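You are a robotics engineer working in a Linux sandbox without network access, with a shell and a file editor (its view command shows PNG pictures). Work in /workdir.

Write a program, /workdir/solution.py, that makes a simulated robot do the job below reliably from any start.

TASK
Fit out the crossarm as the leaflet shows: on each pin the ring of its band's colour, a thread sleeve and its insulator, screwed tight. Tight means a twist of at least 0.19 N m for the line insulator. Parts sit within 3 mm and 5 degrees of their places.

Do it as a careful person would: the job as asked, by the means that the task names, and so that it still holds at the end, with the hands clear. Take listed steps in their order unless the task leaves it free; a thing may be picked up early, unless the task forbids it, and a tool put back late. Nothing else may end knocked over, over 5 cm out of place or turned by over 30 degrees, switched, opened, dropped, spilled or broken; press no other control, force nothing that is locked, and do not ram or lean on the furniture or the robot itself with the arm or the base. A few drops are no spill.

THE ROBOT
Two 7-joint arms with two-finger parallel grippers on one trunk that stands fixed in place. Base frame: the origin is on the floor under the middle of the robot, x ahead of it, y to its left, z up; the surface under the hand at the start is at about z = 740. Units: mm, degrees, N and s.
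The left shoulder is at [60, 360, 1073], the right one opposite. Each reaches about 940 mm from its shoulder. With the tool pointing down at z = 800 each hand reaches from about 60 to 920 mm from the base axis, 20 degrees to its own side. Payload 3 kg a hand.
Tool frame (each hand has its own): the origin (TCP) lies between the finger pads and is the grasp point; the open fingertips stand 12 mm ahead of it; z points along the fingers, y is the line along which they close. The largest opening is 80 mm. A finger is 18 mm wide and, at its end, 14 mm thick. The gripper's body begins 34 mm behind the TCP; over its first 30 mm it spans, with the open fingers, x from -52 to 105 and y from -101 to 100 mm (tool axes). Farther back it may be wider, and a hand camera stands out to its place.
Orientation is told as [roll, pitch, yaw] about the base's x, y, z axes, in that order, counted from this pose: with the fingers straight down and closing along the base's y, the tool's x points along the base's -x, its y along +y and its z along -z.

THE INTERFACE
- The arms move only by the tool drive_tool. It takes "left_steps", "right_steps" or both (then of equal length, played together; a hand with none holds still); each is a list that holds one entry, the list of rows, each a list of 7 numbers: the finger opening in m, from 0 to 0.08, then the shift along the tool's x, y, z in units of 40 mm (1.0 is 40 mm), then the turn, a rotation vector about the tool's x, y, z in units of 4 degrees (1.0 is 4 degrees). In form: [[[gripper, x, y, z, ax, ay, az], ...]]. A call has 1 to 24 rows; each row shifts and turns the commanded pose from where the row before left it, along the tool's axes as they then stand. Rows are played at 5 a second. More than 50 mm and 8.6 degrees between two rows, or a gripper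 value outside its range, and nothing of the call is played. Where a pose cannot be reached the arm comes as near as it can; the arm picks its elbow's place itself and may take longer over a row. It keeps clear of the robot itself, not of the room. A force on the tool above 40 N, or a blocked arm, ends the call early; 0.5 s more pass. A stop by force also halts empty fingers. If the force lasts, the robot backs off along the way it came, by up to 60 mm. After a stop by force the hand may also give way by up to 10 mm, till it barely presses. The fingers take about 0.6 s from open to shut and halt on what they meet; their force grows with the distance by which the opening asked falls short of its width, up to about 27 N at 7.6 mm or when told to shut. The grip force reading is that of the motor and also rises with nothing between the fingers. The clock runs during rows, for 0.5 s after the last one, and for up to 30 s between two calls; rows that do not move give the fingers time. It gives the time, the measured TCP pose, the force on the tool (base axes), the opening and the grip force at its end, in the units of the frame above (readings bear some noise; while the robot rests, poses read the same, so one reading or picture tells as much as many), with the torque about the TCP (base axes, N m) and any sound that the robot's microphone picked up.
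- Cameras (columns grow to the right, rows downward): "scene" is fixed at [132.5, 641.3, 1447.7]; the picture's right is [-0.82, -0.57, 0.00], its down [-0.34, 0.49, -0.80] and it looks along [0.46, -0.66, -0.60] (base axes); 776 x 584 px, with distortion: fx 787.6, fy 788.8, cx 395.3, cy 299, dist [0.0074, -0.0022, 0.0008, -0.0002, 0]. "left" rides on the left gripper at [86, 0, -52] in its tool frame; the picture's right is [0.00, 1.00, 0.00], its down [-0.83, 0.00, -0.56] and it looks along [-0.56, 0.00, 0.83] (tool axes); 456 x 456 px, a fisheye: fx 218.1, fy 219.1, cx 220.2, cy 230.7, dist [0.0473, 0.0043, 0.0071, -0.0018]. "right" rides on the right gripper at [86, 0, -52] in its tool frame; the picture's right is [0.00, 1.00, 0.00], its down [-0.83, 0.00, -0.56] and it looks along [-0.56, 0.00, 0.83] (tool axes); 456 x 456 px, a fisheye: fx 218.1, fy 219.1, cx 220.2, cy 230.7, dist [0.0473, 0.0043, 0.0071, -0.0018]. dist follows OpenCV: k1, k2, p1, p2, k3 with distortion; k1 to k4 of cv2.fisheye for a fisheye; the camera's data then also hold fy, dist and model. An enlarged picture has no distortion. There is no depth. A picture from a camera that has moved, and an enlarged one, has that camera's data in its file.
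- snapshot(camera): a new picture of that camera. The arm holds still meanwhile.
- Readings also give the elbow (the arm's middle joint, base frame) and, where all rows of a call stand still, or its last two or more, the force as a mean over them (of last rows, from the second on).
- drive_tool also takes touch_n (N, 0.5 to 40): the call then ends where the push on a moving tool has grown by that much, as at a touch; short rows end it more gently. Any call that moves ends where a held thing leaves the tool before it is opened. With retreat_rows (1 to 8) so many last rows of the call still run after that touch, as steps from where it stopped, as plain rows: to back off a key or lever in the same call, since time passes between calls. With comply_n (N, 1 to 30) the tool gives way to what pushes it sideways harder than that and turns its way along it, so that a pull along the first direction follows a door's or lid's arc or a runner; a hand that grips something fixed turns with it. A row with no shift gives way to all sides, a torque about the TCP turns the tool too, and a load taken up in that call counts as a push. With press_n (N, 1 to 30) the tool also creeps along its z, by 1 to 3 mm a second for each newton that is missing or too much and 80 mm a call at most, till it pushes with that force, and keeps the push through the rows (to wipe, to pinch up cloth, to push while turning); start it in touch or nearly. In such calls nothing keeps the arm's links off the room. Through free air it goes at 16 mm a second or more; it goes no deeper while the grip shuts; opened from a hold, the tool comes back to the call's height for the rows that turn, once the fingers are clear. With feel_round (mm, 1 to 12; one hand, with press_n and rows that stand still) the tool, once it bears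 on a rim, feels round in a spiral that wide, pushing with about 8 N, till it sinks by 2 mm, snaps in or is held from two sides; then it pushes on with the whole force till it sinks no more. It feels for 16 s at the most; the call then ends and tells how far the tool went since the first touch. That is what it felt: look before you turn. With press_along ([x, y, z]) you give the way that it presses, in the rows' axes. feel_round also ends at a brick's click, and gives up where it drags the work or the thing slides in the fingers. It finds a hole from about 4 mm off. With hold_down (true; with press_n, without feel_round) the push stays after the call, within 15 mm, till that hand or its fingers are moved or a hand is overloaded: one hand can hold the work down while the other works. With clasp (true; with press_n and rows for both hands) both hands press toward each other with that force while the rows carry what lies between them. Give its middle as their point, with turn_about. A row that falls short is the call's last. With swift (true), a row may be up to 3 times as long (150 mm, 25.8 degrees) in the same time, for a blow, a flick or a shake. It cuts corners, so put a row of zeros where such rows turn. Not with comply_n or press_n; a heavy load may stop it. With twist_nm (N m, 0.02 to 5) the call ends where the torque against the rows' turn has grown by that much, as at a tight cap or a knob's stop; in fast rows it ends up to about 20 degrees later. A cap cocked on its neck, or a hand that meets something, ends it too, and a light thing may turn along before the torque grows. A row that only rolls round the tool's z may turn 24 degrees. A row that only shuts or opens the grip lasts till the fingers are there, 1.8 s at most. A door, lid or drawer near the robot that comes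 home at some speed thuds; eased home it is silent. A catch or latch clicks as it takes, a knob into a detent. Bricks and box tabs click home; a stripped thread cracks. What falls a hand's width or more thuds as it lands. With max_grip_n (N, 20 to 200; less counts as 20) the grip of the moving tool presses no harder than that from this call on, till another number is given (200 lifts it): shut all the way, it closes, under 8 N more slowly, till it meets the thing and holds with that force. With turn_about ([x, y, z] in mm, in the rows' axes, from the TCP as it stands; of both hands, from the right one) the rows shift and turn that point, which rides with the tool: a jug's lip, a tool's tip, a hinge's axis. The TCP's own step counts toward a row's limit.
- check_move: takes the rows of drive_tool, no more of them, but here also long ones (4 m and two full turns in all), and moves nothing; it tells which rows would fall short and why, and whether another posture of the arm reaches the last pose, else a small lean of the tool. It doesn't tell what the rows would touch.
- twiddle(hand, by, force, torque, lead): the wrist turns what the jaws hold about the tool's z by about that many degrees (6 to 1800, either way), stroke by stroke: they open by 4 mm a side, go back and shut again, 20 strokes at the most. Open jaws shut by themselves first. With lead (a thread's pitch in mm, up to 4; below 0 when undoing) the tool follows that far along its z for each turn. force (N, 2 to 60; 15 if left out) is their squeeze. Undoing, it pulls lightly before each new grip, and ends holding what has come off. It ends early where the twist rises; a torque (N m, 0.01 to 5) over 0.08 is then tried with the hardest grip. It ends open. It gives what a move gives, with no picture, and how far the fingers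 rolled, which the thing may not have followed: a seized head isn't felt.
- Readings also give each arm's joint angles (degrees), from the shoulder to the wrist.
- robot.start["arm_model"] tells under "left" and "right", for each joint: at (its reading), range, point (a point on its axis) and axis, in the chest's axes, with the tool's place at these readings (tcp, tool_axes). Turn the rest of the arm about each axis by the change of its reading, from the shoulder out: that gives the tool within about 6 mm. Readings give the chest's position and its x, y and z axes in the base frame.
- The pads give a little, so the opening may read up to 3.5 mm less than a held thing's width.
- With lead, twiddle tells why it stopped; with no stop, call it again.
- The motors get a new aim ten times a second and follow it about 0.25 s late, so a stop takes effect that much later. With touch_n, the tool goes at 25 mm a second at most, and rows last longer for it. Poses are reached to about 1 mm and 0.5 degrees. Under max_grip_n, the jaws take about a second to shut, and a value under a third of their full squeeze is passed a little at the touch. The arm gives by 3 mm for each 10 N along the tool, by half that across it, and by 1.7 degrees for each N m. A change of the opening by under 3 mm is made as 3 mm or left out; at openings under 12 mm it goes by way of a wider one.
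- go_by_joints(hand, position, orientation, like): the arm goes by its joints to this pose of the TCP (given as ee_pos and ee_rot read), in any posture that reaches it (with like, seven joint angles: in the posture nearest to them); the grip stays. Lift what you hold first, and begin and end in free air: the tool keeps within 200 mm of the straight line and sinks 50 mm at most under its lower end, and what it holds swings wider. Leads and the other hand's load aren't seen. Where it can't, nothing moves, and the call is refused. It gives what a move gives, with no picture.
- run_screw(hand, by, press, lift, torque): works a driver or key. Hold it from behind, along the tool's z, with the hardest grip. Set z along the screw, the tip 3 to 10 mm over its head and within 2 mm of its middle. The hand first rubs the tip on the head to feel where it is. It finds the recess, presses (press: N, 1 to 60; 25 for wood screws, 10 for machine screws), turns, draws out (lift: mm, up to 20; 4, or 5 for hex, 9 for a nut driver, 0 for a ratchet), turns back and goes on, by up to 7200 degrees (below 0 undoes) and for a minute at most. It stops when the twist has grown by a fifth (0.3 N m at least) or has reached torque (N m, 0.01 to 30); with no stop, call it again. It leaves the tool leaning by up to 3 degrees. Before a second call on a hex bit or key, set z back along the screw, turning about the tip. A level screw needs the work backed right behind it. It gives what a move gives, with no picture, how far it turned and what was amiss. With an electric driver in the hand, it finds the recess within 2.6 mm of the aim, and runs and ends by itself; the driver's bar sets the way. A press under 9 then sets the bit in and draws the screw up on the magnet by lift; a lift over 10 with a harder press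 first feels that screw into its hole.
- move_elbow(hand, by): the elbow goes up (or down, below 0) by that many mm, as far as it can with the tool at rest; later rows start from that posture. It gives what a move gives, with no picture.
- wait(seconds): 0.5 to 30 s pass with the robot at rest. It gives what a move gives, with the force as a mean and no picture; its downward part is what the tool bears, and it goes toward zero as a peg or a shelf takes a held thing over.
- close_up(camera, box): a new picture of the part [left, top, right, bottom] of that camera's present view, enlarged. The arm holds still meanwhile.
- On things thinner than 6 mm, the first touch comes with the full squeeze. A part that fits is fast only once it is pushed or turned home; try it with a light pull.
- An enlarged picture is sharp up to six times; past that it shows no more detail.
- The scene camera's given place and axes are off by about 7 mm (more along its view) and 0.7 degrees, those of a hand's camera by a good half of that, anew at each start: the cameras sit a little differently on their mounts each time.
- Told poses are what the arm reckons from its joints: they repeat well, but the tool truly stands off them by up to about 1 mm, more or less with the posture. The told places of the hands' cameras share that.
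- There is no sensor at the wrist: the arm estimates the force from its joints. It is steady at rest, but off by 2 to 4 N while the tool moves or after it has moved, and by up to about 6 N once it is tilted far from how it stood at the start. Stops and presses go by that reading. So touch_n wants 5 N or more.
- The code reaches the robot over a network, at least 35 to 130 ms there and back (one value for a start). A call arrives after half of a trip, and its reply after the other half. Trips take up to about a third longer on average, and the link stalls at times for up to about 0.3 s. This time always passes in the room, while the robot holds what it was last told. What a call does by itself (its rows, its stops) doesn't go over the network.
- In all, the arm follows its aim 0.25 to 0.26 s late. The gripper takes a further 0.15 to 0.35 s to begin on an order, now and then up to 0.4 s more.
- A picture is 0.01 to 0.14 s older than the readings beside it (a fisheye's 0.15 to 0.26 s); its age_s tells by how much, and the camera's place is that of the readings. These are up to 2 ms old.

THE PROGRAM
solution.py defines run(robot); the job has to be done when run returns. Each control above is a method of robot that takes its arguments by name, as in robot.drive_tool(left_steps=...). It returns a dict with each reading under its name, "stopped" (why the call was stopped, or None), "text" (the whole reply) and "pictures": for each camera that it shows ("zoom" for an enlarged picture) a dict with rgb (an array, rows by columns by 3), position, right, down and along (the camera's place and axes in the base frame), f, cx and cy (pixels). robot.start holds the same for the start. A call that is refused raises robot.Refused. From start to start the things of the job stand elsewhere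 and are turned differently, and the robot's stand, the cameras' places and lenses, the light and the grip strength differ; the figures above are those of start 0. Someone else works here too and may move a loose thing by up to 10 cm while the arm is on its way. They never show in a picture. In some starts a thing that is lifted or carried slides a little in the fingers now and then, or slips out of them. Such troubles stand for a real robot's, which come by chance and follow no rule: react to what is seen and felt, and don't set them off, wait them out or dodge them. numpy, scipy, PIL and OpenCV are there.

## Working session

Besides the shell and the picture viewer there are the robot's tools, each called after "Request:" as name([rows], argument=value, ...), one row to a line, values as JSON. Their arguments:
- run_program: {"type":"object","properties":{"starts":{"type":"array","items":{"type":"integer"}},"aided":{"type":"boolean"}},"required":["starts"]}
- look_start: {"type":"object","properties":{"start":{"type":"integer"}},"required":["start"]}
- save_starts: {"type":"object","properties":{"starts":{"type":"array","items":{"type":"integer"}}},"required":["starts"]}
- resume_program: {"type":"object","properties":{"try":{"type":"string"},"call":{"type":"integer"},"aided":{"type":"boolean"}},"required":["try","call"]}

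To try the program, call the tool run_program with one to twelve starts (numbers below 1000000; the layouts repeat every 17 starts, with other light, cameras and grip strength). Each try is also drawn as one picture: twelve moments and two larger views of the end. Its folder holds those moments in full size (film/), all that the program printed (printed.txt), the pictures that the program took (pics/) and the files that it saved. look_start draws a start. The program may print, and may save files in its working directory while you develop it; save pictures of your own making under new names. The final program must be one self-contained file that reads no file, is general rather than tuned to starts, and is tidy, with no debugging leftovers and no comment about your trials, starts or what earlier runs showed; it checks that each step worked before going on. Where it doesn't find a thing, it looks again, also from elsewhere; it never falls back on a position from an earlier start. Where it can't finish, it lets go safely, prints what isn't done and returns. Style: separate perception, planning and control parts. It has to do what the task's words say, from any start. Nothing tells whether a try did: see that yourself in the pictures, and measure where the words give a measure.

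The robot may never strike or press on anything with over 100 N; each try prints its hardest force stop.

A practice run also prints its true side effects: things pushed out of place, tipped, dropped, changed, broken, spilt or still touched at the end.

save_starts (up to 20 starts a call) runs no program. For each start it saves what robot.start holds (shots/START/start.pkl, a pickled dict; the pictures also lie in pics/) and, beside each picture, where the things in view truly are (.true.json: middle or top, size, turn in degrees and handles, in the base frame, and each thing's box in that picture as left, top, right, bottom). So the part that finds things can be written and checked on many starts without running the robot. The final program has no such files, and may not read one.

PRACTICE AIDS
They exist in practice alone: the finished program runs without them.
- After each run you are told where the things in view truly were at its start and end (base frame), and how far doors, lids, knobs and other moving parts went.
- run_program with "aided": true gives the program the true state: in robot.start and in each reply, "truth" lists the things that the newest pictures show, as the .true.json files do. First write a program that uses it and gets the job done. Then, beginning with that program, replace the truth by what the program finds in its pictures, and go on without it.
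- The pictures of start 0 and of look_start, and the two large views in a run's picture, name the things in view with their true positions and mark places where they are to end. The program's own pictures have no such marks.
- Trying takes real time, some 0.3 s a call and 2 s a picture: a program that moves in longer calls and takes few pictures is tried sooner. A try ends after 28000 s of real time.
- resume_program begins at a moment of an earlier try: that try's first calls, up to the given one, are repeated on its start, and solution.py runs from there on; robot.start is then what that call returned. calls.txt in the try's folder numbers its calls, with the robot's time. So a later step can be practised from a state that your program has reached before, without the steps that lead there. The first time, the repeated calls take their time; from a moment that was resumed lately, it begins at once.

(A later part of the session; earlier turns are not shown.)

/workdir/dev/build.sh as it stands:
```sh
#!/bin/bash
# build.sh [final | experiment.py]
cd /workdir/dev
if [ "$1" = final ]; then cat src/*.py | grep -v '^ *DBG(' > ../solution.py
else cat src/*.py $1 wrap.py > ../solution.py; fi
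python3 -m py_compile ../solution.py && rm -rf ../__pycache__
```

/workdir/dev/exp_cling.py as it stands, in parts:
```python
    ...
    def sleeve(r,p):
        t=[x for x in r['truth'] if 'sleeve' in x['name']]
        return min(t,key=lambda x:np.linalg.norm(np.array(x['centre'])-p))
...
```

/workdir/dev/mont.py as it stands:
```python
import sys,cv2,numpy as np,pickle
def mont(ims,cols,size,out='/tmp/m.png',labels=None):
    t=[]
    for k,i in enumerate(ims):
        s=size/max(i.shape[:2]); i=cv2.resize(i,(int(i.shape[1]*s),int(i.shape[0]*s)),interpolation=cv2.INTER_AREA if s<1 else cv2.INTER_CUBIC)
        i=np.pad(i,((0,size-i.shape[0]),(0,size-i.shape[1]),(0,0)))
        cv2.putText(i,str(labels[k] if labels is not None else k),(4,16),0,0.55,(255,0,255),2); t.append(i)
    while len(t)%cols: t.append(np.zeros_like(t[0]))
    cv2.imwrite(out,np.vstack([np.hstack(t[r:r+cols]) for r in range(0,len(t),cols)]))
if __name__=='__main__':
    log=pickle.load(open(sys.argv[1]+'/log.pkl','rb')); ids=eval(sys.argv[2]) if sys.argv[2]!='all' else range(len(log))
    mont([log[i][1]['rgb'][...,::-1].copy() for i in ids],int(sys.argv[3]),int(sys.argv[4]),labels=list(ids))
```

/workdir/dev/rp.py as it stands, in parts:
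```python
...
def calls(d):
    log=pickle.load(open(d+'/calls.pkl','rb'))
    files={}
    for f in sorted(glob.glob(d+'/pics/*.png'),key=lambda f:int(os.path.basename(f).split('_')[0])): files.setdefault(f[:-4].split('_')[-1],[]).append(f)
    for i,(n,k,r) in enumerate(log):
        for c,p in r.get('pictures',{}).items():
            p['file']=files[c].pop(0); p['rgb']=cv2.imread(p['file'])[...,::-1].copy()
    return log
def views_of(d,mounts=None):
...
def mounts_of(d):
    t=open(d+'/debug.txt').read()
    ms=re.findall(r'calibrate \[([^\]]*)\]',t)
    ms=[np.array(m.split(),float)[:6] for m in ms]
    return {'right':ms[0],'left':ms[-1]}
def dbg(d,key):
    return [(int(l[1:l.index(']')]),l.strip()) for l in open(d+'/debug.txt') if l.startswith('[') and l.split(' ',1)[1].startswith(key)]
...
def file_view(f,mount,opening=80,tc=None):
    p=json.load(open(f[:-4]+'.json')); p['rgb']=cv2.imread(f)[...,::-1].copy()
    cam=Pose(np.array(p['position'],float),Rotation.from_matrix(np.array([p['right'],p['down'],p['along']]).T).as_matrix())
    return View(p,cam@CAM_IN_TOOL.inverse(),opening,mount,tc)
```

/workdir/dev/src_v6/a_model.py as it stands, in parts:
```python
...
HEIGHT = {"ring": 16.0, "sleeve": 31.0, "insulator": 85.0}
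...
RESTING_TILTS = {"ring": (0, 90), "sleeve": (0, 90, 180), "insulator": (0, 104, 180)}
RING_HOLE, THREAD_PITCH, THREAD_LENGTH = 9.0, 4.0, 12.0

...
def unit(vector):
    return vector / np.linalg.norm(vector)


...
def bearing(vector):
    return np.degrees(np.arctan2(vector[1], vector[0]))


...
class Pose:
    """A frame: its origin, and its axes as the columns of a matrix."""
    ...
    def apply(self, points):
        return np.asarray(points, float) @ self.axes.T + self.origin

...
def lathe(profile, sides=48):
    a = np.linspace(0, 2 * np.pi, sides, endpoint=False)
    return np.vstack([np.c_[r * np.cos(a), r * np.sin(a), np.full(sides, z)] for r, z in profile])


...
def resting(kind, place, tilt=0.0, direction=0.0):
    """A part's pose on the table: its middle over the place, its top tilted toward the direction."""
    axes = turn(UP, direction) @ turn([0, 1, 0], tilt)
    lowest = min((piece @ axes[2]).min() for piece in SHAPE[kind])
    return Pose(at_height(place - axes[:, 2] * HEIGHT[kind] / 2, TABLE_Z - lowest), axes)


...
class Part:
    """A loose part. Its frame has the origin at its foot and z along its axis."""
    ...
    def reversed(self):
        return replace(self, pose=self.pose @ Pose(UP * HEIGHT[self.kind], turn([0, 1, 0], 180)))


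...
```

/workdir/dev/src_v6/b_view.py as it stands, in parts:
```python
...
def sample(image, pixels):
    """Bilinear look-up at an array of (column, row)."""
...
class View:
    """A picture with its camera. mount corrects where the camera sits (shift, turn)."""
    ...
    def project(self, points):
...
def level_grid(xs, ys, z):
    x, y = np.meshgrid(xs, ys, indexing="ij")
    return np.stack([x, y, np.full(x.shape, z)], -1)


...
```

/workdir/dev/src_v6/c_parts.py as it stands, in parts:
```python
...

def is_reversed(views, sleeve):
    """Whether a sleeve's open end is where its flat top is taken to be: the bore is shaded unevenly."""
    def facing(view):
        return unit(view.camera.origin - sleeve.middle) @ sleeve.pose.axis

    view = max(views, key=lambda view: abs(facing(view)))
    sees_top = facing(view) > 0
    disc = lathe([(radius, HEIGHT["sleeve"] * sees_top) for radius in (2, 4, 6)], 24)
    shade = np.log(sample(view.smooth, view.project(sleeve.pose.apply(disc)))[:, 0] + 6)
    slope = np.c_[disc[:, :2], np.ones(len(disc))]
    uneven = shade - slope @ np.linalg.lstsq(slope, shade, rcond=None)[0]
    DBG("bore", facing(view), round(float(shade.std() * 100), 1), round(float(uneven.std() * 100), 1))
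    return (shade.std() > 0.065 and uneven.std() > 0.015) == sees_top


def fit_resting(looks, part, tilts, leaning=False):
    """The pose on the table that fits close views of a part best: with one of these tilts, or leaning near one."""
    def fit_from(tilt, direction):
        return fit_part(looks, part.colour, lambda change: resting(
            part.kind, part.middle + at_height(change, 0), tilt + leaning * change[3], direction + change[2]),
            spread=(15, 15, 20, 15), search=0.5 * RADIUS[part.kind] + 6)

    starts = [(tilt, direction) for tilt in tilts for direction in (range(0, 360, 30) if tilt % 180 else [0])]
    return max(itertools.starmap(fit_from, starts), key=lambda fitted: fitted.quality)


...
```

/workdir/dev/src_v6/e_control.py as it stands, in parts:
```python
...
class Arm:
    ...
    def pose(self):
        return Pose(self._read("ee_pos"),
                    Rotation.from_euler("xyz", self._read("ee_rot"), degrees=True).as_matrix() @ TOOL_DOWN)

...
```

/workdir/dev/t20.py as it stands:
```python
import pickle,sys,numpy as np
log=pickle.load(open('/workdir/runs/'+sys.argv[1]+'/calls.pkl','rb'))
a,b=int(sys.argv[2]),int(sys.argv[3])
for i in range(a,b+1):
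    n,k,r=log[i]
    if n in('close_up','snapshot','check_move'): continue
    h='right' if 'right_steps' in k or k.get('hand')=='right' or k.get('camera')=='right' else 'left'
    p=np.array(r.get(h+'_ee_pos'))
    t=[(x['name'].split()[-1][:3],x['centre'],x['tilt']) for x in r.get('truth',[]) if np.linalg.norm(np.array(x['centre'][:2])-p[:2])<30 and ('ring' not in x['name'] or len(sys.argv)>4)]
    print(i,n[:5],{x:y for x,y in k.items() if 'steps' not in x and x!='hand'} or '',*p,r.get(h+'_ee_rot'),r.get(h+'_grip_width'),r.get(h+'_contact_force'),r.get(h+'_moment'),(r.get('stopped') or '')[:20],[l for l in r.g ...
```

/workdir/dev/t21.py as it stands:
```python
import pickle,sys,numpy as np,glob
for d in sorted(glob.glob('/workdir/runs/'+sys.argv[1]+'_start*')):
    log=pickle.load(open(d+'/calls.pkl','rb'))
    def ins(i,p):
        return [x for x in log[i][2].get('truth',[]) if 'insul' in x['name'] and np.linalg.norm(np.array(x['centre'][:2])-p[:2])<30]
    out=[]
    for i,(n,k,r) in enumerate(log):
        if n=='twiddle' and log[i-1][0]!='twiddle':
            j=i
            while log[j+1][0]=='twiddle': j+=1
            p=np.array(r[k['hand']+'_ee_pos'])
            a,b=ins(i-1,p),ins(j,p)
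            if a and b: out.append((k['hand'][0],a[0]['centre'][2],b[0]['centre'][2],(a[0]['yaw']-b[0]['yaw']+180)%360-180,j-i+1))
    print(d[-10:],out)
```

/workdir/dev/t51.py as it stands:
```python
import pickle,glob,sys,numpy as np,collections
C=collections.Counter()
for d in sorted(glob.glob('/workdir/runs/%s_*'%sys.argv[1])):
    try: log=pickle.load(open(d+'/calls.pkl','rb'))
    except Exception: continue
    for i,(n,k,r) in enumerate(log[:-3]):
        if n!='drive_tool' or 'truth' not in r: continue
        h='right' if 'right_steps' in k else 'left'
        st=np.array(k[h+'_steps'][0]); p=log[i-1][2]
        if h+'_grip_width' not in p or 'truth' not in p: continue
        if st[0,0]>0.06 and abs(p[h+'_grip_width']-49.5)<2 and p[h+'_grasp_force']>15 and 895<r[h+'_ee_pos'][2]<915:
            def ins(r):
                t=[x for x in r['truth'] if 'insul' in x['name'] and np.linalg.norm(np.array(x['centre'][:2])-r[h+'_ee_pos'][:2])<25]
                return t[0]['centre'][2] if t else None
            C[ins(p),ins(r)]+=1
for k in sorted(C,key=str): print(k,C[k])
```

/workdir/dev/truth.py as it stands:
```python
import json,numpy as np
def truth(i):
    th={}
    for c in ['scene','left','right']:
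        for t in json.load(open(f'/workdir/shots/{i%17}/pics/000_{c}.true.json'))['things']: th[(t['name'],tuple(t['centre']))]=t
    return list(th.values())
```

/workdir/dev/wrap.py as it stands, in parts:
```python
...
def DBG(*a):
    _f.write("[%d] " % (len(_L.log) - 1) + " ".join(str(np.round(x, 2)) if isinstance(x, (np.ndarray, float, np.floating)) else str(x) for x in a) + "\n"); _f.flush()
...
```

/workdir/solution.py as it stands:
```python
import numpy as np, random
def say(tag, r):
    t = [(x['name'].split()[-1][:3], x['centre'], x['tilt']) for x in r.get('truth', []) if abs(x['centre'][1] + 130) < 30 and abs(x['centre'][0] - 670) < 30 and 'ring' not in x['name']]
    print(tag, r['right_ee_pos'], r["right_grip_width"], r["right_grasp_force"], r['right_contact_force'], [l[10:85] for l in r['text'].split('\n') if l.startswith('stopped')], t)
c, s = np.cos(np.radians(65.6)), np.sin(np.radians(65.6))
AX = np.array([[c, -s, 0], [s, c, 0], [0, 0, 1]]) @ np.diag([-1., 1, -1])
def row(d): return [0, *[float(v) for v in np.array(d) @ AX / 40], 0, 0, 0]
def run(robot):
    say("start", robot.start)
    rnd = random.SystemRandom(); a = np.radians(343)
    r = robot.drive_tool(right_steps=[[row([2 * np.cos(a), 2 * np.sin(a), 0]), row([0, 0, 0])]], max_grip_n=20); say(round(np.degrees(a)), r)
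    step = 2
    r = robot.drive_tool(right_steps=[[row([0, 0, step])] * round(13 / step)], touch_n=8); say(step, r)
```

View /tmp/m.png

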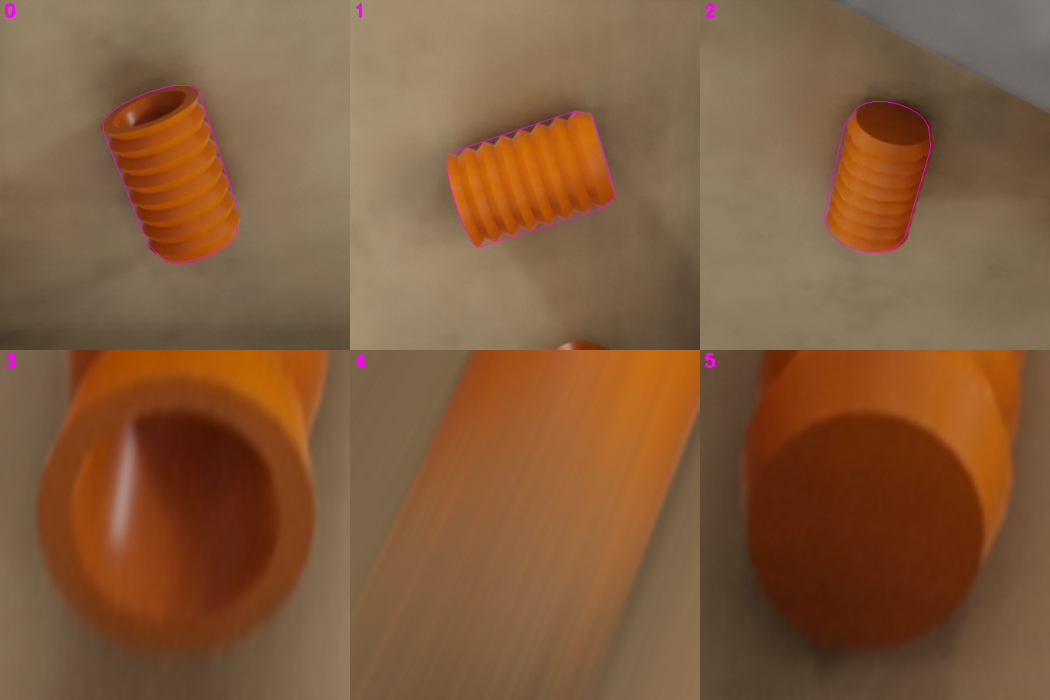

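```bash
cd /workdir/dev; cat > t62.py <<'E'
from rp import *
data=[]  # (name, views, correct part)
for a,c,u,o,ax in pickle.load(open('bores.pkl','rb')):
    vs=[]
    for p,to,ta,op,co,ca,tc in u:
        v=View(p,Pose(to,ta),op,table_colour=tc); v.camera=Pose(co,ca); vs.append(v)
    data.append((a+str(c),vs,Part('orange',Pose(o,ax))))
for d in ['025_start34','025_start37','042_start60','042_start63','044_start103','047_start112','065_start200']:
    d='/workdir/runs/'+d
    B=[(c,l) for c,l in dbg(d,'bore') if abs(float(l.split()[2]))<0.8]
    vs=views_of(d,mounts_of(d)); E=dbg(d,'examine2')
    for c,l in B:
        e=[x for x in E if x[0]<=c]
        if not e or c-e[-1][0]>6: print('skip',d,c); continue
        e=e[-1][1]; nums=re.findall(r'\[([^\]]*)\]',e)
        mid=np.array(nums[1].split(),float); ax=unit(np.array(nums[2].split(),float))
        if abs(ax[2])>.3: print('tilted',d,c,ax); continue
        use=[vs[k] for k in sorted(vs) if c-7<=k<=c and 'model' not in vs[k].picture]
        data.append((d[-12:]+str(c),use,Part('orange',resting('sleeve',mid,90,bearing(ax)))))
M=mounts_of('/workdir/runs/065_start200')['left']; d='/workdir/runs/048_start200/pics/'
w=file_view(d+'223_left.png',M)
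data.append(('048',[file_view(d+'%d_zoom.png'%n,M,tc=w.table_colour) for n in (224,227,231)],Part('orange',resting('sleeve',np.array([546.96,109.51,750]),90,bearing([.945,.328])))))
for d in sorted(glob.glob('/workdir/runs/065_*'))+sorted(glob.glob('/workdir/runs/047_*')):
    vs=views_of(d,mounts_of(d))
    for c,l in dbg(d,'examine orange'):
        if float(l.split(']')[3].split()[0])<.65: continue
        mid=np.array(re.findall(r'\[([^\]]*)\]',l)[2].split(),float)
        data.append(('stand',[vs[c]],Part('orange',resting('sleeve',mid))))
pickle.dump([(a,[(v.picture,v.tool.origin,v.tool.axes,v.opening,v.camera.origin,v.camera.axes,v.table_colour) for v in u],p.pose.origin,p.pose.axes) for a,u,p in data],open('bores2.pkl','wb'))
E
python3 t62.py; rm -f bores.pkl.bak
cat > t63.py <<'E'
from rp import *
def load():
    for a,u,o,ax in pickle.load(open('bores2.pkl','rb')):
        vs=[]
        for p,to,ta,op,co,ca,tc in u:
            v=View(p,Pose(to,ta),op,table_colour=tc); v.camera=Pose(co,ca); vs.append(v)
        yield a,vs,Part('orange',Pose(o,ax))
def feats(v,s):
    f=unit(v.camera.origin-s.middle)@s.pose.axis; out=[]
    for radii,deg in (((2,4,6),1),((2,4,6),2),((1,3,5,6,7),2),((3,5,6,7,7.7),2)):
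        disc=lathe([(r,31.*(f>0)) for r in radii],24)
        b=np.log(sample(v.smooth,v.project(s.pose.apply(disc)))[:,0]+6)
        x,y=disc[:,0],disc[:,1]
        A=np.c_[x,y,np.ones(len(x))] if deg==1 else np.c_[x,y,np.ones(len(x)),x*x,y*y,x*y]
        out.append((b-A@np.linalg.lstsq(A,b,rcond=None)[0]).std()*100)
    return f,np.round(out,1)
if __name__=='__main__':
  S=[]
  for a,vs,s in load():
    if a=='stand': S.append(feats(vs[0],s)[1]); continue
    print(a,[(round(float(f),2),x.tolist()) for f,x in (feats(v,s) for v in vs) if abs(f)>.3])
  print(len(S),np.median(S,0),np.max(S,0))
E
python3 t63.py
```

```text
skip /workdir/runs/044_start103 205
/023_start11230 [(-0.62, [3.1, 2.7, 3.4, 6.3])]
/023_start11282 [(-0.31, [4.7, 3.8, 4.5, 6.4]), (-0.44, [4.5, 3.4, 4.6, 7.8]), (-0.61, [6.5, 4.0, 6.0, 11.9])]
/023_start11335 [(0.45, [0.8, 0.5, 0.5, 0.5]), (0.62, [0.8, 0.6, 0.6, 1.2])]
/023_start20240 [(-0.61, [2.4, 2.3, 3.1, 8.4]), (-0.61, [2.3, 2.2, 3.1, 7.4])]
/023_start20334 [(0.55, [0.7, 0.5, 0.9, 3.6])]
/023_start20357 [(0.61, [0.7, 0.5, 0.5, 0.6]), (0.61, [0.8, 0.4, 0.6, 0.7])]
/023_start20364 [(0.41, [0.7, 0.6, 0.6, 1.4]), (0.6, [0.6, 0.6, 0.6, 0.7])]
/023_start20385 [(-0.61, [7.9, 3.3, 4.5, 9.5]), (-0.61, [8.2, 2.9, 4.8, 13.0])]
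/023_start21232 [(0.4, [0.9, 0.7, 0.6, 0.7]), (0.58, [0.8, 0.7, 0.7, 2.4])]
/023_start21266 [(0.42, [0.7, 0.5, 0.6, 0.7]), (0.6, [0.8, 0.6, 0.6, 0.7])]
/023_start21319 [(0.56, [1.1, 0.8, 0.9, 1.3])]
/024_start11229 [(-0.39, [4.1, 2.0, 2.5, 4.1]), (-0.55, [3.1, 2.2, 4.2, 5.6])]
/024_start11304 [(-0.31, [5.6, 4.3, 5.0, 6.7]), (-0.59, [8.8, 4.6, 6.2, 9.2])]
/024_start11357 [(0.39, [0.6, 0.5, 0.5, 0.8]), (0.62, [0.9, 0.4, 0.5, 0.6])]
/024_start11388 [(-0.55, [3.3, 2.1, 3.9, 7.0])]
/024_start19242 [(0.37, [1.0, 0.9, 0.9, 1.1]), (0.61, [1.0, 0.8, 1.0, 1.0])]
/024_start22159 [(-0.32, [4.2, 2.1, 2.7, 3.7]), (-0.55, [2.5, 1.2, 2.2, 5.2])]
/024_start22181 [(-0.58, [2.4, 1.8, 2.1, 4.9]), (-0.39, [3.1, 1.9, 2.2, 3.9]), (-0.54, [1.7, 1.5, 2.0, 4.7])]
/024_start22262 [(-0.38, [4.1, 2.9, 3.3, 4.9]), (-0.56, [6.5, 4.6, 6.5, 14.5])]
/024_start23196 [(-0.57, [9.3, 4.6, 7.3, 16.6])]
/024_start23248 [(-0.35, [6.2, 1.9, 2.5, 3.8]), (-0.51, [4.3, 2.8, 3.6, 5.9])]
/025_start34187 [(0.39, [2.3, 1.5, 1.6, 1.8]), (0.56, [2.8, 1.6, 1.8, 2.2])]
/025_start34205 [(-0.58, [2.0, 1.1, 2.5, 7.2]), (-0.6, [1.8, 1.3, 1.5, 5.8])]
/025_start34251 [(0.6, [0.6, 0.5, 0.5, 0.6])]
/025_start37226 [(0.41, [1.2, 1.1, 1.2, 1.3]), (0.56, [1.2, 1.1, 1.2, 1.1])]
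/042_start60165 [(0.36, [0.6, 0.6, 0.8, 1.2]), (0.58, [0.7, 0.6, 0.9, 2.0])]
/042_start60190 [(-0.58, [8.1, 5.8, 7.2, 10.3]), (-0.58, [8.3, 5.2, 6.8, 10.1])]
/042_start63173 [(-0.32, [4.3, 3.6, 4.3, 6.1]), (-0.39, [4.9, 3.0, 3.2, 5.3]), (-0.58, [3.7, 3.4, 4.4, 9.3])]
/042_start63197 [(-0.53, [2.6, 2.1, 2.2, 3.1]), (-0.31, [3.0, 1.4, 1.6, 2.8]), (-0.53, [2.7, 2.2, 2.1, 3.5])]
047_start112165 [(0.41, [0.6, 0.6, 0.6, 0.6]), (0.61, [0.9, 0.8, 3.4, 7.7])]
047_start112226 [(-0.6, [4.2, 3.3, 3.7, 7.1]), (-0.6, [4.6, 3.6, 4.0, 9.2])]
065_start200191 [(-0.4, [2.5, 1.9, 2.4, 4.0]), (-0.57, [3.1, 2.4, 2.9, 5.2])]
065_start200221 [(-0.58, [3.7, 2.5, 3.4, 4.9]), (0.57, [0.7, 0.3, 0.3, 0.6]), (0.57, [0.8, 0.4, 0.5, 1.4])]
048 [(-0.36, [8.2, 7.3, 7.7, 9.7]), (0.59, [1.5, 1.3, 1.3, 1.9])]
76 [0.4 0.4 0.4 0.4] [1.2 0.9 0.9 0.9]
```

```bash
cd /workdir/dev; cat > t64.py <<'E'
from t63 import *
def rim(v,s,R=7.3):
    f=unit(v.camera.origin-s.middle)@s.pose.axis
    shifts=level_grid(*[np.linspace(-1,1,5)]*2,0).reshape(-1,1,3)
    inner,outer=(np.log(sample(v.smooth,v.project(s.pose.apply(lathe([(r,31.*(f>0))],36)+shifts)))[...,0]+6) for r in (R-.7,R+.7))
    return f,np.median(np.abs(outer-inner),1).max()*100, np.median(outer-inner,1).max()*100
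S=[];ims=[];labs=[]
for a,vs,s in load():
    if a=='stand': S.append(rim(vs[0],s)[1:]); continue
    print(a,[np.round(x,2).tolist() for x in (rim(v,s) for v in vs) if abs(x[0])>.3])
    if any(k in a for k in('t34','t37','112165','22181','63197')):
      for v in vs:
        f=unit(v.camera.origin-s.middle)@s.pose.axis
        if abs(f)<.3: continue
        g=np.stack(np.meshgrid(np.linspace(-13,13,100),np.linspace(-13,13,100)),-1)
        pts=np.concatenate([g[...,::-1],np.full((100,100,1),31.*(f>0))],-1)
        ims.append(sample(v.rgb[...,::-1].copy(),v.project(s.pose.apply(pts)))); labs.append(a[-5:]+' %.2f'%f)
print(np.median(S,0),np.max(S,0))
mont(ims,8,150,labels=labs)
E
python3 t64.py
```

```text
/023_start11230 [[-0.62, 23.01, 23.01]]
/023_start11282 [[-0.31, 16.78, 16.78], [-0.44, 18.89, 18.89], [-0.61, 18.13, 18.13]]
/023_start11335 [[0.45, 2.68, 0.63], [0.62, 2.41, 0.35]]
/023_start20240 [[-0.61, 18.92, 18.92], [-0.61, 21.34, 21.34]]
/023_start20334 [[0.55, 2.55, 0.86]]
/023_start20357 [[0.61, 1.93, 0.38], [0.61, 1.83, 0.45]]
/023_start20364 [[0.41, 2.84, 1.2], [0.6, 3.02, 0.31]]
/023_start20385 [[-0.61, 30.06, 30.06], [-0.61, 30.28, 30.28]]
/023_start21232 [[0.4, 4.59, 1.5], [0.58, 4.52, 1.21]]
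/023_start21266 [[0.42, 2.66, 1.15], [0.6, 3.35, 0.82]]
/023_start21319 [[0.56, 2.25, 0.74]]
/024_start11229 [[-0.39, 9.84, 4.81], [-0.55, 11.82, 1.72]]
/024_start11304 [[-0.31, 13.46, 11.17], [-0.59, 20.25, 19.96]]
/024_start11357 [[0.39, 3.17, 0.61], [0.62, 2.19, 0.39]]
/024_start11388 [[-0.55, 17.37, 15.04]]
/024_start19242 [[0.37, 5.67, 1.63], [0.61, 3.44, 1.37]]
/024_start22159 [[-0.32, 8.97, 8.82], [-0.55, 19.79, 19.79]]
/024_start22181 [[-0.58, 21.51, 21.51], [-0.39, 15.9, 15.9], [-0.54, 19.27, 19.27]]
/024_start22262 [[-0.38, 18.48, 18.48], [-0.56, 27.8, 27.8]]
/024_start23196 [[-0.57, 30.28, 30.28]]
/024_start23248 [[-0.35, 13.26, 13.26], [-0.51, 15.54, 15.54]]
/025_start34187 [[0.39, 4.46, 1.69], [0.56, 4.84, 2.68]]
/025_start34205 [[-0.58, 5.45, 2.34], [-0.6, 6.4, 3.58]]
/025_start34251 [[0.6, 2.19, 0.51]]
/025_start37226 [[0.41, 4.39, 2.5], [0.56, 2.96, 1.98]]
/042_start60165 [[0.36, 2.83, -0.29], [0.58, 2.93, -0.1]]
/042_start60190 [[-0.58, 23.95, 23.95], [-0.58, 23.21, 23.21]]
/042_start63173 [[-0.32, 7.71, 4.89], [-0.39, 13.24, 13.24], [-0.58, 23.83, 23.83]]
/042_start63197 [[-0.53, 13.69, 13.69], [-0.31, 7.68, 7.68], [-0.53, 13.75, 13.75]]
047_start112165 [[0.41, 1.81, 0.05], [0.61, 3.54, 0.19]]
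047_start112226 [[-0.6, 30.64, 30.64], [-0.6, 27.55, 27.55]]
065_start200191 [[-0.4, 9.2, 8.16], [-0.57, 19.56, 19.56]]
065_start200221 [[-0.58, 12.36, 12.35], [0.57, 3.4, 0.44], [0.57, 4.14, 0.75]]
048 [[-0.36, 15.12, 12.98], [0.59, 4.6, 0.98]]
[0.895 0.127] [3.692 0.722]
```

View /tmp/m.png

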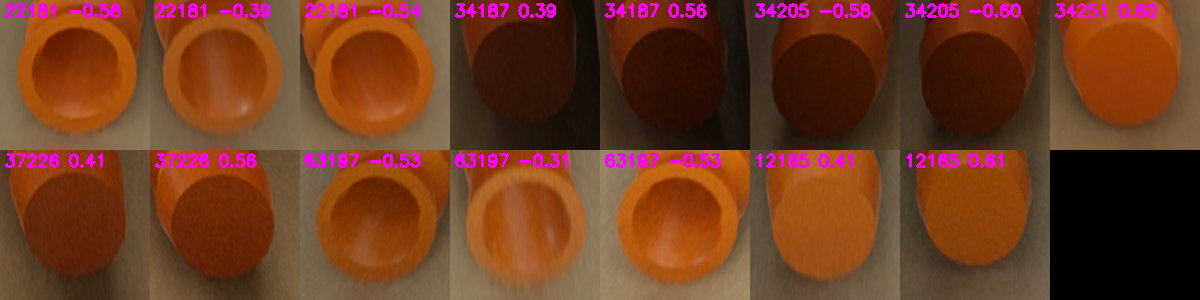

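```bash
cd /workdir/dev; python3 - <<'E'
p='src/c_parts.py'; s=open(p).read()
a=s.index('def is_reversed'); b=s.index('def fit_resting')
s=s[:a]+'''def is_reversed(views, sleeve):
    """Whether a sleeve's open end is where its flat top is taken to be: the shade steps at the bore's rim."""
    def facing(view):
        return unit(view.camera.origin - sleeve.middle) @ sleeve.pose.axis

    def shade(radius):
        circles = lathe([(radius, HEIGHT["sleeve"] * sees_top)], 36) + play
        return np.log(sample(view.smooth, view.project(sleeve.pose.apply(circles)))[..., 0] + 6)

    view = max(views, key=lambda view: abs(facing(view)))
    sees_top = facing(view) > 0
    play = level_grid(*[np.linspace(-1, 1, 5)] * 2, 0).reshape(-1, 1, 3)
    step = np.median(np.abs(shade(SLEEVE_BORE + 0.7) - shade(SLEEVE_BORE - 0.7)), axis=1).max()
    DBG("bore", facing(view), round(float(step * 100), 1))
    return (step > 0.09) == sees_top


'''+s[b:]
open(p,'w').write(s)
p='src/a_model.py'; s=open(p).read()
s=s.replace("RING_HOLE, THREAD_PITCH, THREAD_LENGTH = 9.0, 4.0, 12.0","RING_HOLE, SLEEVE_BORE, THREAD_PITCH, THREAD_LENGTH = 9.0, 7.3, 4.0, 12.0")
open(p,'w').write(s)
E
cat > t65.py <<'E'
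from t63 import *
print([(a,bool(is_reversed(vs,s))) for a,vs,s in load() if is_reversed(vs,s) or not is_reversed(vs,s.reversed())])
E
python3 t65.py; ./build.sh
```

```text
[('/025_start34205', True)]
```

Request:
run_program(starts=[200,213,214], aided=true)

```text
start 200: the program ran to its end; ended at 923 s after 339 calls; force stops 0; side effects: none; picture: runs/071_start200/film.png
truly, at the start (base frame, mm): phase ring middle [729.0, -64.0, 748.0], turned -51.0 degrees; thread sleeve middle [497.0, 65.0, 755.0], turned -110.0 degrees; phase ring middle [536.0, 403.0, 748.0], turned 43.0 degrees; thread sleeve middle [788.0, -131.0, 755.0], turned -109.0 degrees; phase ring middle [579.0, 180.0, 748.0], turned 160.0 degrees; thread sleeve middle [560.0, 50.0, 755.0], turned 76.0 degrees; phase ring middle [743.0, 22.0, 748.0], turned 37.0 degrees; thread sleeve middle [541.0, 120.0, 755.0], turned -125.0 degrees; line insulator middle [776.0, 492.0, 782.0], turned 6.0 degrees; line insulator middle [379.0, -117.0, 782.0], turned 146.0 degrees; line insulator middle [817.0, -247.0, 782.0], turned 48.0 degrees; line insulator middle [727.0, 241.0, 782.0], turned -91.0 degrees
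truly, at the end (base frame, mm): phase ring middle [620.0, 220.0, 806.0], turned -12.0 degrees; thread sleeve middle [619.0, -181.0, 867.0], turned -120.0 degrees; phase ring middle [620.0, 20.0, 806.0], turned 54.0 degrees; phase ring middle [619.0, -180.0, 806.0], turned -89.0 degrees; line insulator middle [620.0, 420.0, 866.0], turned -4.0 degrees; line insulator middle [620.0, 220.0, 866.0], turned -171.0 degrees; line insulator middle [620.0, 20.0, 866.0], turned 64.0 degrees; line insulator middle [620.0, -180.0, 866.0], turned 92.0 degrees
done

start 213: the program ran to its end; ended at 912 s after 333 calls; force stops 0; side effects: none; picture: runs/071_start213/film.png
truly, at the start (base frame, mm): phase ring middle [491.0, -72.0, 748.0], turned -116.0 degrees; thread sleeve middle [752.0, -258.0, 755.0], turned 50.0 degrees; phase ring middle [805.0, -46.0, 748.0], turned 179.0 degrees; thread sleeve middle [610.0, -86.0, 755.0], turned 125.0 degrees; phase ring middle [632.0, 77.0, 748.0], turned 17.0 degrees; thread sleeve middle [566.0, -93.0, 755.0], turned 18.0 degrees; phase ring middle [612.0, -325.0, 748.0], turned 62.0 degrees; thread sleeve middle [711.0, -105.0, 755.0], turned 12.0 degrees; line insulator middle [834.0, 281.0, 782.0], turned -82.0 degrees; line insulator middle [787.0, -163.0, 782.0], turned -11.0 degrees; line insulator middle [737.0, -355.0, 782.0], turned 131.0 degrees; line insulator middle [747.0, 53.0, 782.0], turned 129.0 degrees
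truly, at the end (base frame, mm): phase ring middle [671.0, 270.0, 806.0], turned -105.0 degrees; phase ring middle [671.0, 70.0, 806.0], turned 158.0 degrees; phase ring middle [669.0, -130.0, 806.0], turned 80.0 degrees; thread sleeve middle [670.0, 70.0, 867.0], turned -43.0 degrees; thread sleeve middle [670.0, -130.0, 867.0], turned 73.0 degrees; line insulator middle [670.0, 270.0, 866.0], turned -100.0 degrees; line insulator middle [670.0, 70.0, 866.0], turned 47.0 degrees; line insulator middle [670.0, -130.0, 866.0], turned 177.0 degrees; line insulator middle [670.0, -330.0, 866.0], turned 41.0 degrees
done

start 214: the program ran to its end; ended at 987 s after 384 calls; force stops 0; side effects: none; picture: runs/071_start214/film.png
truly, at the start (base frame, mm): phase ring middle [501.0, -294.0, 748.0], turned 110.0 degrees; thread sleeve middle [696.0, -4.0, 755.0], turned -70.0 degrees; phase ring middle [653.0, 107.0, 748.0], turned -164.0 degrees; thread sleeve middle [522.0, 233.0, 755.0], turned 61.0 degrees; phase ring middle [680.0, -134.0, 748.0], turned -142.0 degrees; thread sleeve middle [532.0, 101.0, 755.0], turned -125.0 degrees; phase ring middle [450.0, 8.0, 748.0], turned -161.0 degrees; thread sleeve middle [680.0, -330.0, 755.0], turned 10.0 degrees; line insulator middle [442.0, 142.0, 782.0], turned -10.0 degrees; line insulator middle [690.0, -242.0, 782.0], turned 83.0 degrees; line insulator middle [804.0, -375.0, 782.0], turned 29.0 degrees; line insulator middle [704.0, 343.0, 782.0], turned -98.0 degrees
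truly, at the end (base frame, mm): phase ring middle [570.0, 270.0, 806.0], turned 87.0 degrees; phase ring middle [570.0, 70.0, 806.0], turned 139.0 degrees; phase ring middle [570.0, -130.0, 806.0], turned -95.0 degrees; phase ring middle [570.0, -330.0, 806.0], turned 87.0 degrees; line insulator middle [570.0, 270.0, 866.0], turned 7.0 degrees; line insulator middle [570.0, 70.0, 866.0], turned 109.0 degrees; line insulator middle [570.0, -130.0, 866.0], turned 60.0 degrees; line insulator middle [570.0, -330.0, 866.0], turned -51.0 degrees
setback: the fingers did not get the ring
setback: stopped in row 6 (left hand): the held thing left the tool
setback: stopped in row 6 (left hand): the held thing left the tool
done
```

```bash
cd /workdir/dev; python3 t21.py 071 | cut -c1-220 | tail -20; python3 t51.py 071 | cut -c1-220 | tail -20; grep -h "drawn up\|bore -0.[0-6]\|bore 0.[0-6]\|TROUBLE\|felt" ../runs/071_*/debug.txt | cut -c1-200
```

```text
1_start200 [('l', 878.0, 866.0, 0.0, 1), ('l', 866.0, 866.0, -2.0, 1), ('l', 878.0, 866.0, 0.0, 1), ('l', 866.0, 866.0, 0.0, 1), ('l', 878.0, 866.0, -1.0, 1), ('l', 866.0, 866.0, -2.0, 1), ('r', 878.0, 866.0, -30.0, 1), 
1_start213 [('l', 878.0, 866.0, 0.0, 1), ('l', 866.0, 866.0, 0.0, 1), ('l', 878.0, 866.0, -11.0, 1), ('l', 866.0, 866.0, 8.0, 1), ('r', 878.0, 866.0, -38.0, 1), ('r', 866.0, 866.0, 38.0, 1), ('r', 878.0, 866.0, -3.0, 1)]
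1_start214 [('l', 878.0, 866.0, -2.0, 1), ('l', 878.0, 866.0, -49.0, 1), ('l', 866.0, 866.0, 47.0, 1), ('r', 878.0, 866.0, -40.0, 1), ('r', 866.0, 866.0, 37.0, 1), ('r', 878.0, 866.0, -39.0, 1), ('r', 866.0, 866.0, 37.0,
(878.0, 878.0) 3
(879.0, 878.0) 1
(881.0, 878.0) 7
(882.0, 865.0) 2
(882.0, 878.0) 1
[189] felt sleeve -0.01 [1.  0.6 2.3]
[292] felt insulator 0.82 [-0.9 -0.1 -1.8]
[223] drawn up 9.6
[105] TROUBLE work_on ['red', 'ring'] the fingers did not get the ring 
[202] felt sleeve -0.5 [1.2 0.7 0.6]
[278] drawn up 9.6
[329] TROUBLE work_on ['blue', 'insulator'] stopped in row 6 (left hand): the held thing left the tool 
[347] TROUBLE work_on ['blue', 'insulator'] stopped in row 6 (left hand): the held thing left the tool 
[368] felt insulator 0.45 [ 2.1 -0.6 -0.7]
```

```bash
cd /workdir/dev; awk -F'[][]' '$2>=315 && $2<=384' ../runs/071_start214/debug.txt | cut -c1-230; python3 t20.py 071_start214 322 348 | cut -c1-230
```

```text
[317] on pin q 0.79
[317] on pin insulator 0.0 T:[-0.7, -0.0, 0.5]/0
[322] examine white [ 1.92 -1.12  0.  ] [704.05 343.17 782.5 ] 1.0 T:[-0.1, -0.2, -0.5]/0
[328] pick left white 0.05 50.0 [ 0.35 -0.07 -0.9 ] 0 0 aside  T:[-0.1, -0.2, 0.5]/0
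[329] TROUBLE work_on ['blue', 'insulator'] stopped in row 6 (left hand): the held thing left the tool 
[337] examine white [0.83 0.87 0.  ] [661.53 242.94 782.5 ] 0.19 T:[14.5, -3.9, -10.5]/104
[340] examine2 [674.28 238.73 771.43] [-0.21 -0.95 -0.24] 0.66 T:[1.7, 0.3, 0.6]/104
[346] pick left white 32.32 49.7 [-0.35 -0.16 -0.1 ] 28 25 aside cramped T:[0.7, 0.3, -0.4]/104
[347] TROUBLE work_on ['blue', 'insulator'] stopped in row 6 (left hand): the held thing left the tool 
[356] examine white [0.07 1.51 0.  ] [652.29 217.71 782.5 ] 0.78 T:[-0.3, 1.3, -0.5]/0
[360] pick right white 6.9 49.7 [ 0.11 -0.21 -0.2 ] 20 20 pin  T:[0.7, 1.3, 0.5]/0
[362] fit held 0.2 0.23
[362] hold white 0.78 [0. 0. 0.] 0  T:[0.8, 0.9, 0.6]/0 0
[367] lowered insulator 20.49 [ 3.1  1.4 -3.3]
[368] felt insulator 0.45 [ 2.1 -0.6 -0.7]
[374] on pin q 0.62
[374] on pin insulator 12.5 T:[-0.1, 0.6, 12.5]/0
[377] twiddle ['time_s: 954.7', 'fingers rolled: 1040.0', 'strokes: 7'] [ 569.6 -329.9  891.3]
[379] twiddle ['time_s: 979.3', 'fingers rolled: 31.0', 'strokes: 2', 'stopped: the twist at the wrist rose to the torque asked for'] [ 570.  -330.3  890.5]
[383] on pin q 0.7
[383] on pin insulator 1.0 T:[-0.1, 0.6, 0.5]/0
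324 drive  703.2 343.7 856.5 [0.0, 0.0, -29.9] 72.4 [0.3, -2.0, -0.9] [0.1, 0.19, -0.14]   [('ins', [704.0, 343.0, 782.0], 0)]
325 drive {'touch_n': 8.0} 703.3 343.9 805.7 [0.0, 0.0, -29.9] 72.4 [0.7, -1.2, 0.0] [0.04, 0.19, -0.1]   [('ins', [704.0, 343.0, 782.0], 0)]
326 drive  703.6 342.6 806.3 [0.0, 0.0, -29.9] 72.4 [1.4, -0.9, -0.6] [0.06, 0.28, -0.15]   [('ins', [704.0, 343.0, 782.0], 0)]
327 drive  704.5 343.1 806.1 [0.0, 0.0, -29.9] 72.4 [0.4, -1.8, -1.7] [0.09, 0.23, -0.21]   [('ins', [704.0, 343.0, 782.0], 0)]
328 drive  704.4 343.1 806.1 [0.0, 0.0, -29.9] 50.0 [-0.2, -0.9, -1.8] [0.02, 0.23, -0.23]   [('ins', [704.0, 343.0, 783.0], 0)]
329 drive  704.7 342.8 977.1 [0.1, 0.2, -29.9] 38.9 [0.5, -1.4, -2.3] [0.11, 0.11, -0.22] stopped in row 6 (le ['heard: thud'] []
330 drive  704.7 342.7 976.9 [0.0, 0.3, -29.9] 59.0 [0.8, -0.1, -1.1] [0.04, -0.02, -0.2]   []
331 drive  704.8 343.1 1009.7 [0.0, 0.3, -29.9] 59.0 [-0.7, -0.4, -2.2] [0.07, -0.03, -0.15]   []
332 drive  705.0 343.1 1009.7 [0.0, 0.3, -29.9] 79.9 [-0.4, -0.4, -2.3] [0.14, 0.07, -0.05]   []
335 drive  662.3 243.8 912.1 [0.0, 0.0, -60.3] 79.9 [1.4, -0.2, -0.6] [0.15, 0.29, -0.19]   [('ins', [676.0, 239.0, 772.0], 104)]
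339 drive  663.0 244.0 912.9 [-0.1, -0.1, 30.2] 79.9 [0.2, -1.5, -2.6] [0.22, 0.24, -0.15]   [('ins', [676.0, 239.0, 772.0], 104)]
342 drive  662.9 243.9 912.8 [-0.1, -0.1, 30.0] 58.0 [0.1, -1.6, -2.6] [0.23, 0.23, -0.14]   [('ins', [676.0, 239.0, 772.0], 104)]
343 drive  669.5 208.0 856.7 [-14.9, 24.2, -105.1] 58.0 [0.1, -0.1, -1.2] [0.04, 0.11, 0.17]   []
344 drive {'touch_n': 8.0} 670.4 208.5 772.6 [-14.9, 24.2, -105.1] 58.0 [0.9, 0.4, -0.6] [0.01, 0.33, -0.01]   []
345 drive  669.2 207.9 772.0 [-14.9, 24.2, -105.1] 58.0 [0.8, 0.8, -1.6] [0.0, 0.29, 0.04]   []
346 drive  669.2 207.8 771.9 [-14.9, 24.2, -105.1] 49.7 [0.2, 1.0, -1.5] [-0.01, 0.26, 0.06]   []
347 drive  669.1 208.1 951.3 [-14.9, 24.4, -105.2] 0.0 [-0.4, 0.9, -2.5] [0.12, 0.13, -0.06] stopped in row 6 (le  [('ins', [652.0, 219.0, 782.0], 0)]
348 drive  669.2 207.9 951.3 [-14.9, 24.4, -105.2] 20.2 [-0.1, 0.0, -3.8] [0.27, 0.2, -0.05]   [('ins', [652.0, 219.0, 782.0], 0)]
```

View /workdir/runs/071_start214/film.png

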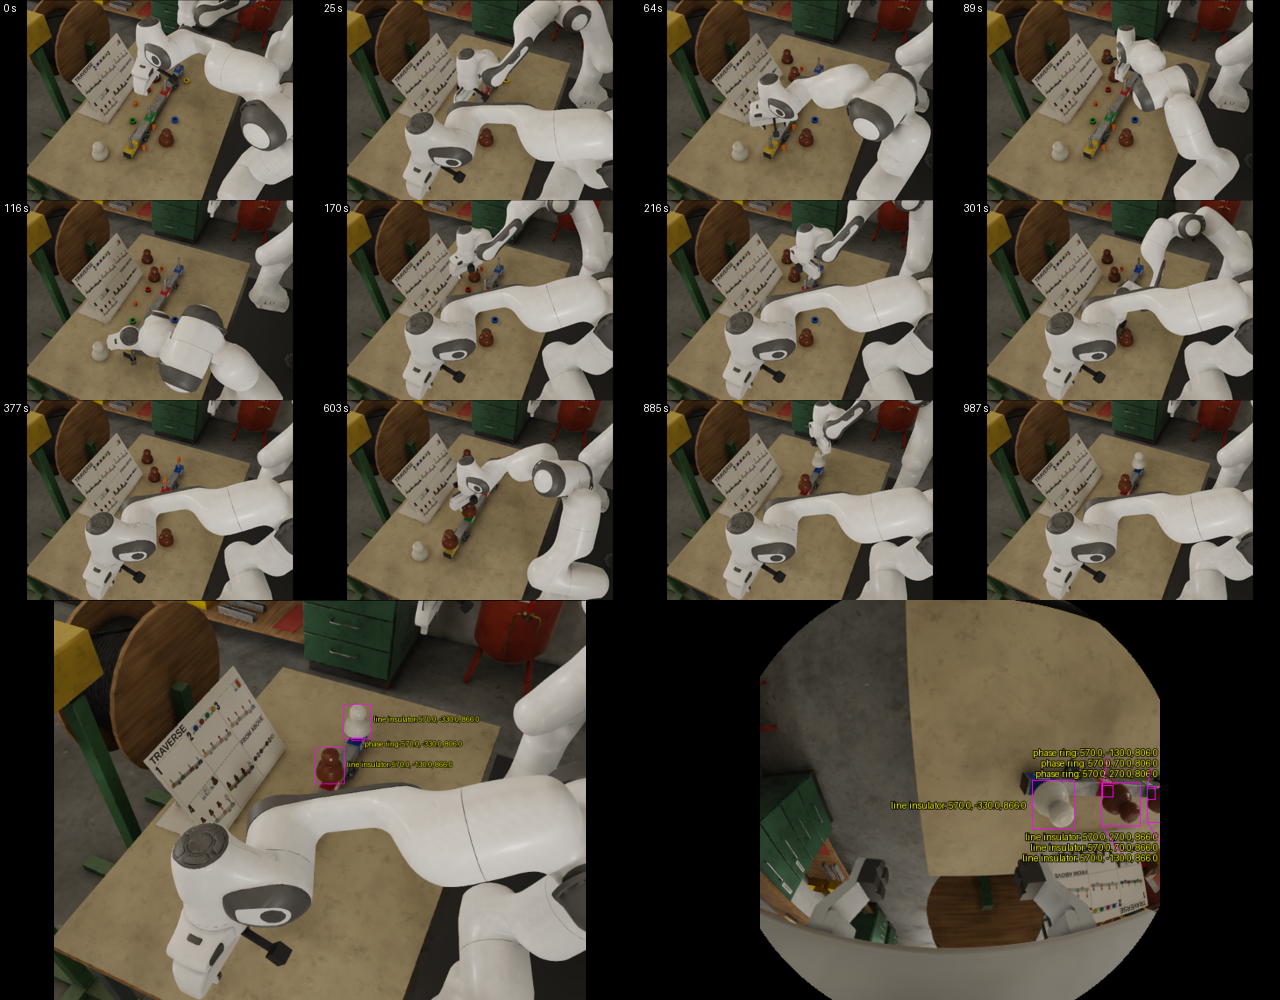

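```bash
cd /workdir/dev; python3 - <<'E'
import pickle
for run in ('071_start214','065_start214','071_start213'):
    log=pickle.load(open('/workdir/runs/%s/calls.pkl'%run,'rb'))
    print(run)
    out=[]
    for i,(n,k,r) in enumerate(log):
        if n=='drive_tool':
            h='left' if 'left_steps' in k else 'right'
            if 'max_grip_n' in k: out.append('[%d %s max %s -> %.0f]'%(i,h[0],k['max_grip_n'],r[h+'_grasp_force']))
            elif k[h+'_steps'][0][0][0]==0 and 45<r[h+'_grip_width']<55 and len(k[h+'_steps'][0])==1: out.append('%d%s:%.0f'%(i,h[0],r[h+'_grasp_force']))
            if r.get('stopped') and 'left the tool' in r['stopped']: out.append('SLIP%d'%i)
    print(' '.join(out))
E
```

```text
071_start214
236l:25 263r:24 275l:24 [276 l max 20 -> 24] [278 l max 200 -> 24] 296r:24 328l:24 SLIP329 346l:23 SLIP347 360r:24
065_start214
236l:24 263r:24 295r:24 306r:24 324l:24 338r:24
071_start213
205l:43 220l:43 [221 l max 20 -> 21] [223 l max 200 -> 43] 239l:43 259r:43 289r:43 315r:43
```

```bash
cd /workdir/dev; rm -rf src_v6; cp -r src src_v6; ./build.sh final; cp ../solution.py final_v3.py; awk 'length>120' ../solution.py; grep -n "DBG\|TRUE\|_tb\|truth\|open(" ../solution.py; wc ../solution.py; python3 - <<'E'
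import ast,builtins,re
src=open('/workdir/solution.py').read(); t=ast.parse(src)
names=[n.name for n in ast.walk(t) if isinstance(n,(ast.FunctionDef,ast.ClassDef))]
for n in t.body:
    if isinstance(n,ast.Assign):
        names+=[x.id for tg in n.targets for x in ast.walk(tg) if isinstance(x,ast.Name)]
    if isinstance(n,(ast.Import,ast.ImportFrom)): names+=[a.asname or a.name for a in n.names]
print('used once:',[n for n in names if len(re.findall(r'\b%s\b'%n,src))<2])
E
```

```text
1851:    def is_open(self, move):
 1969 10789 93576 ../solution.py
used once: ['run', '__matmul__']
```

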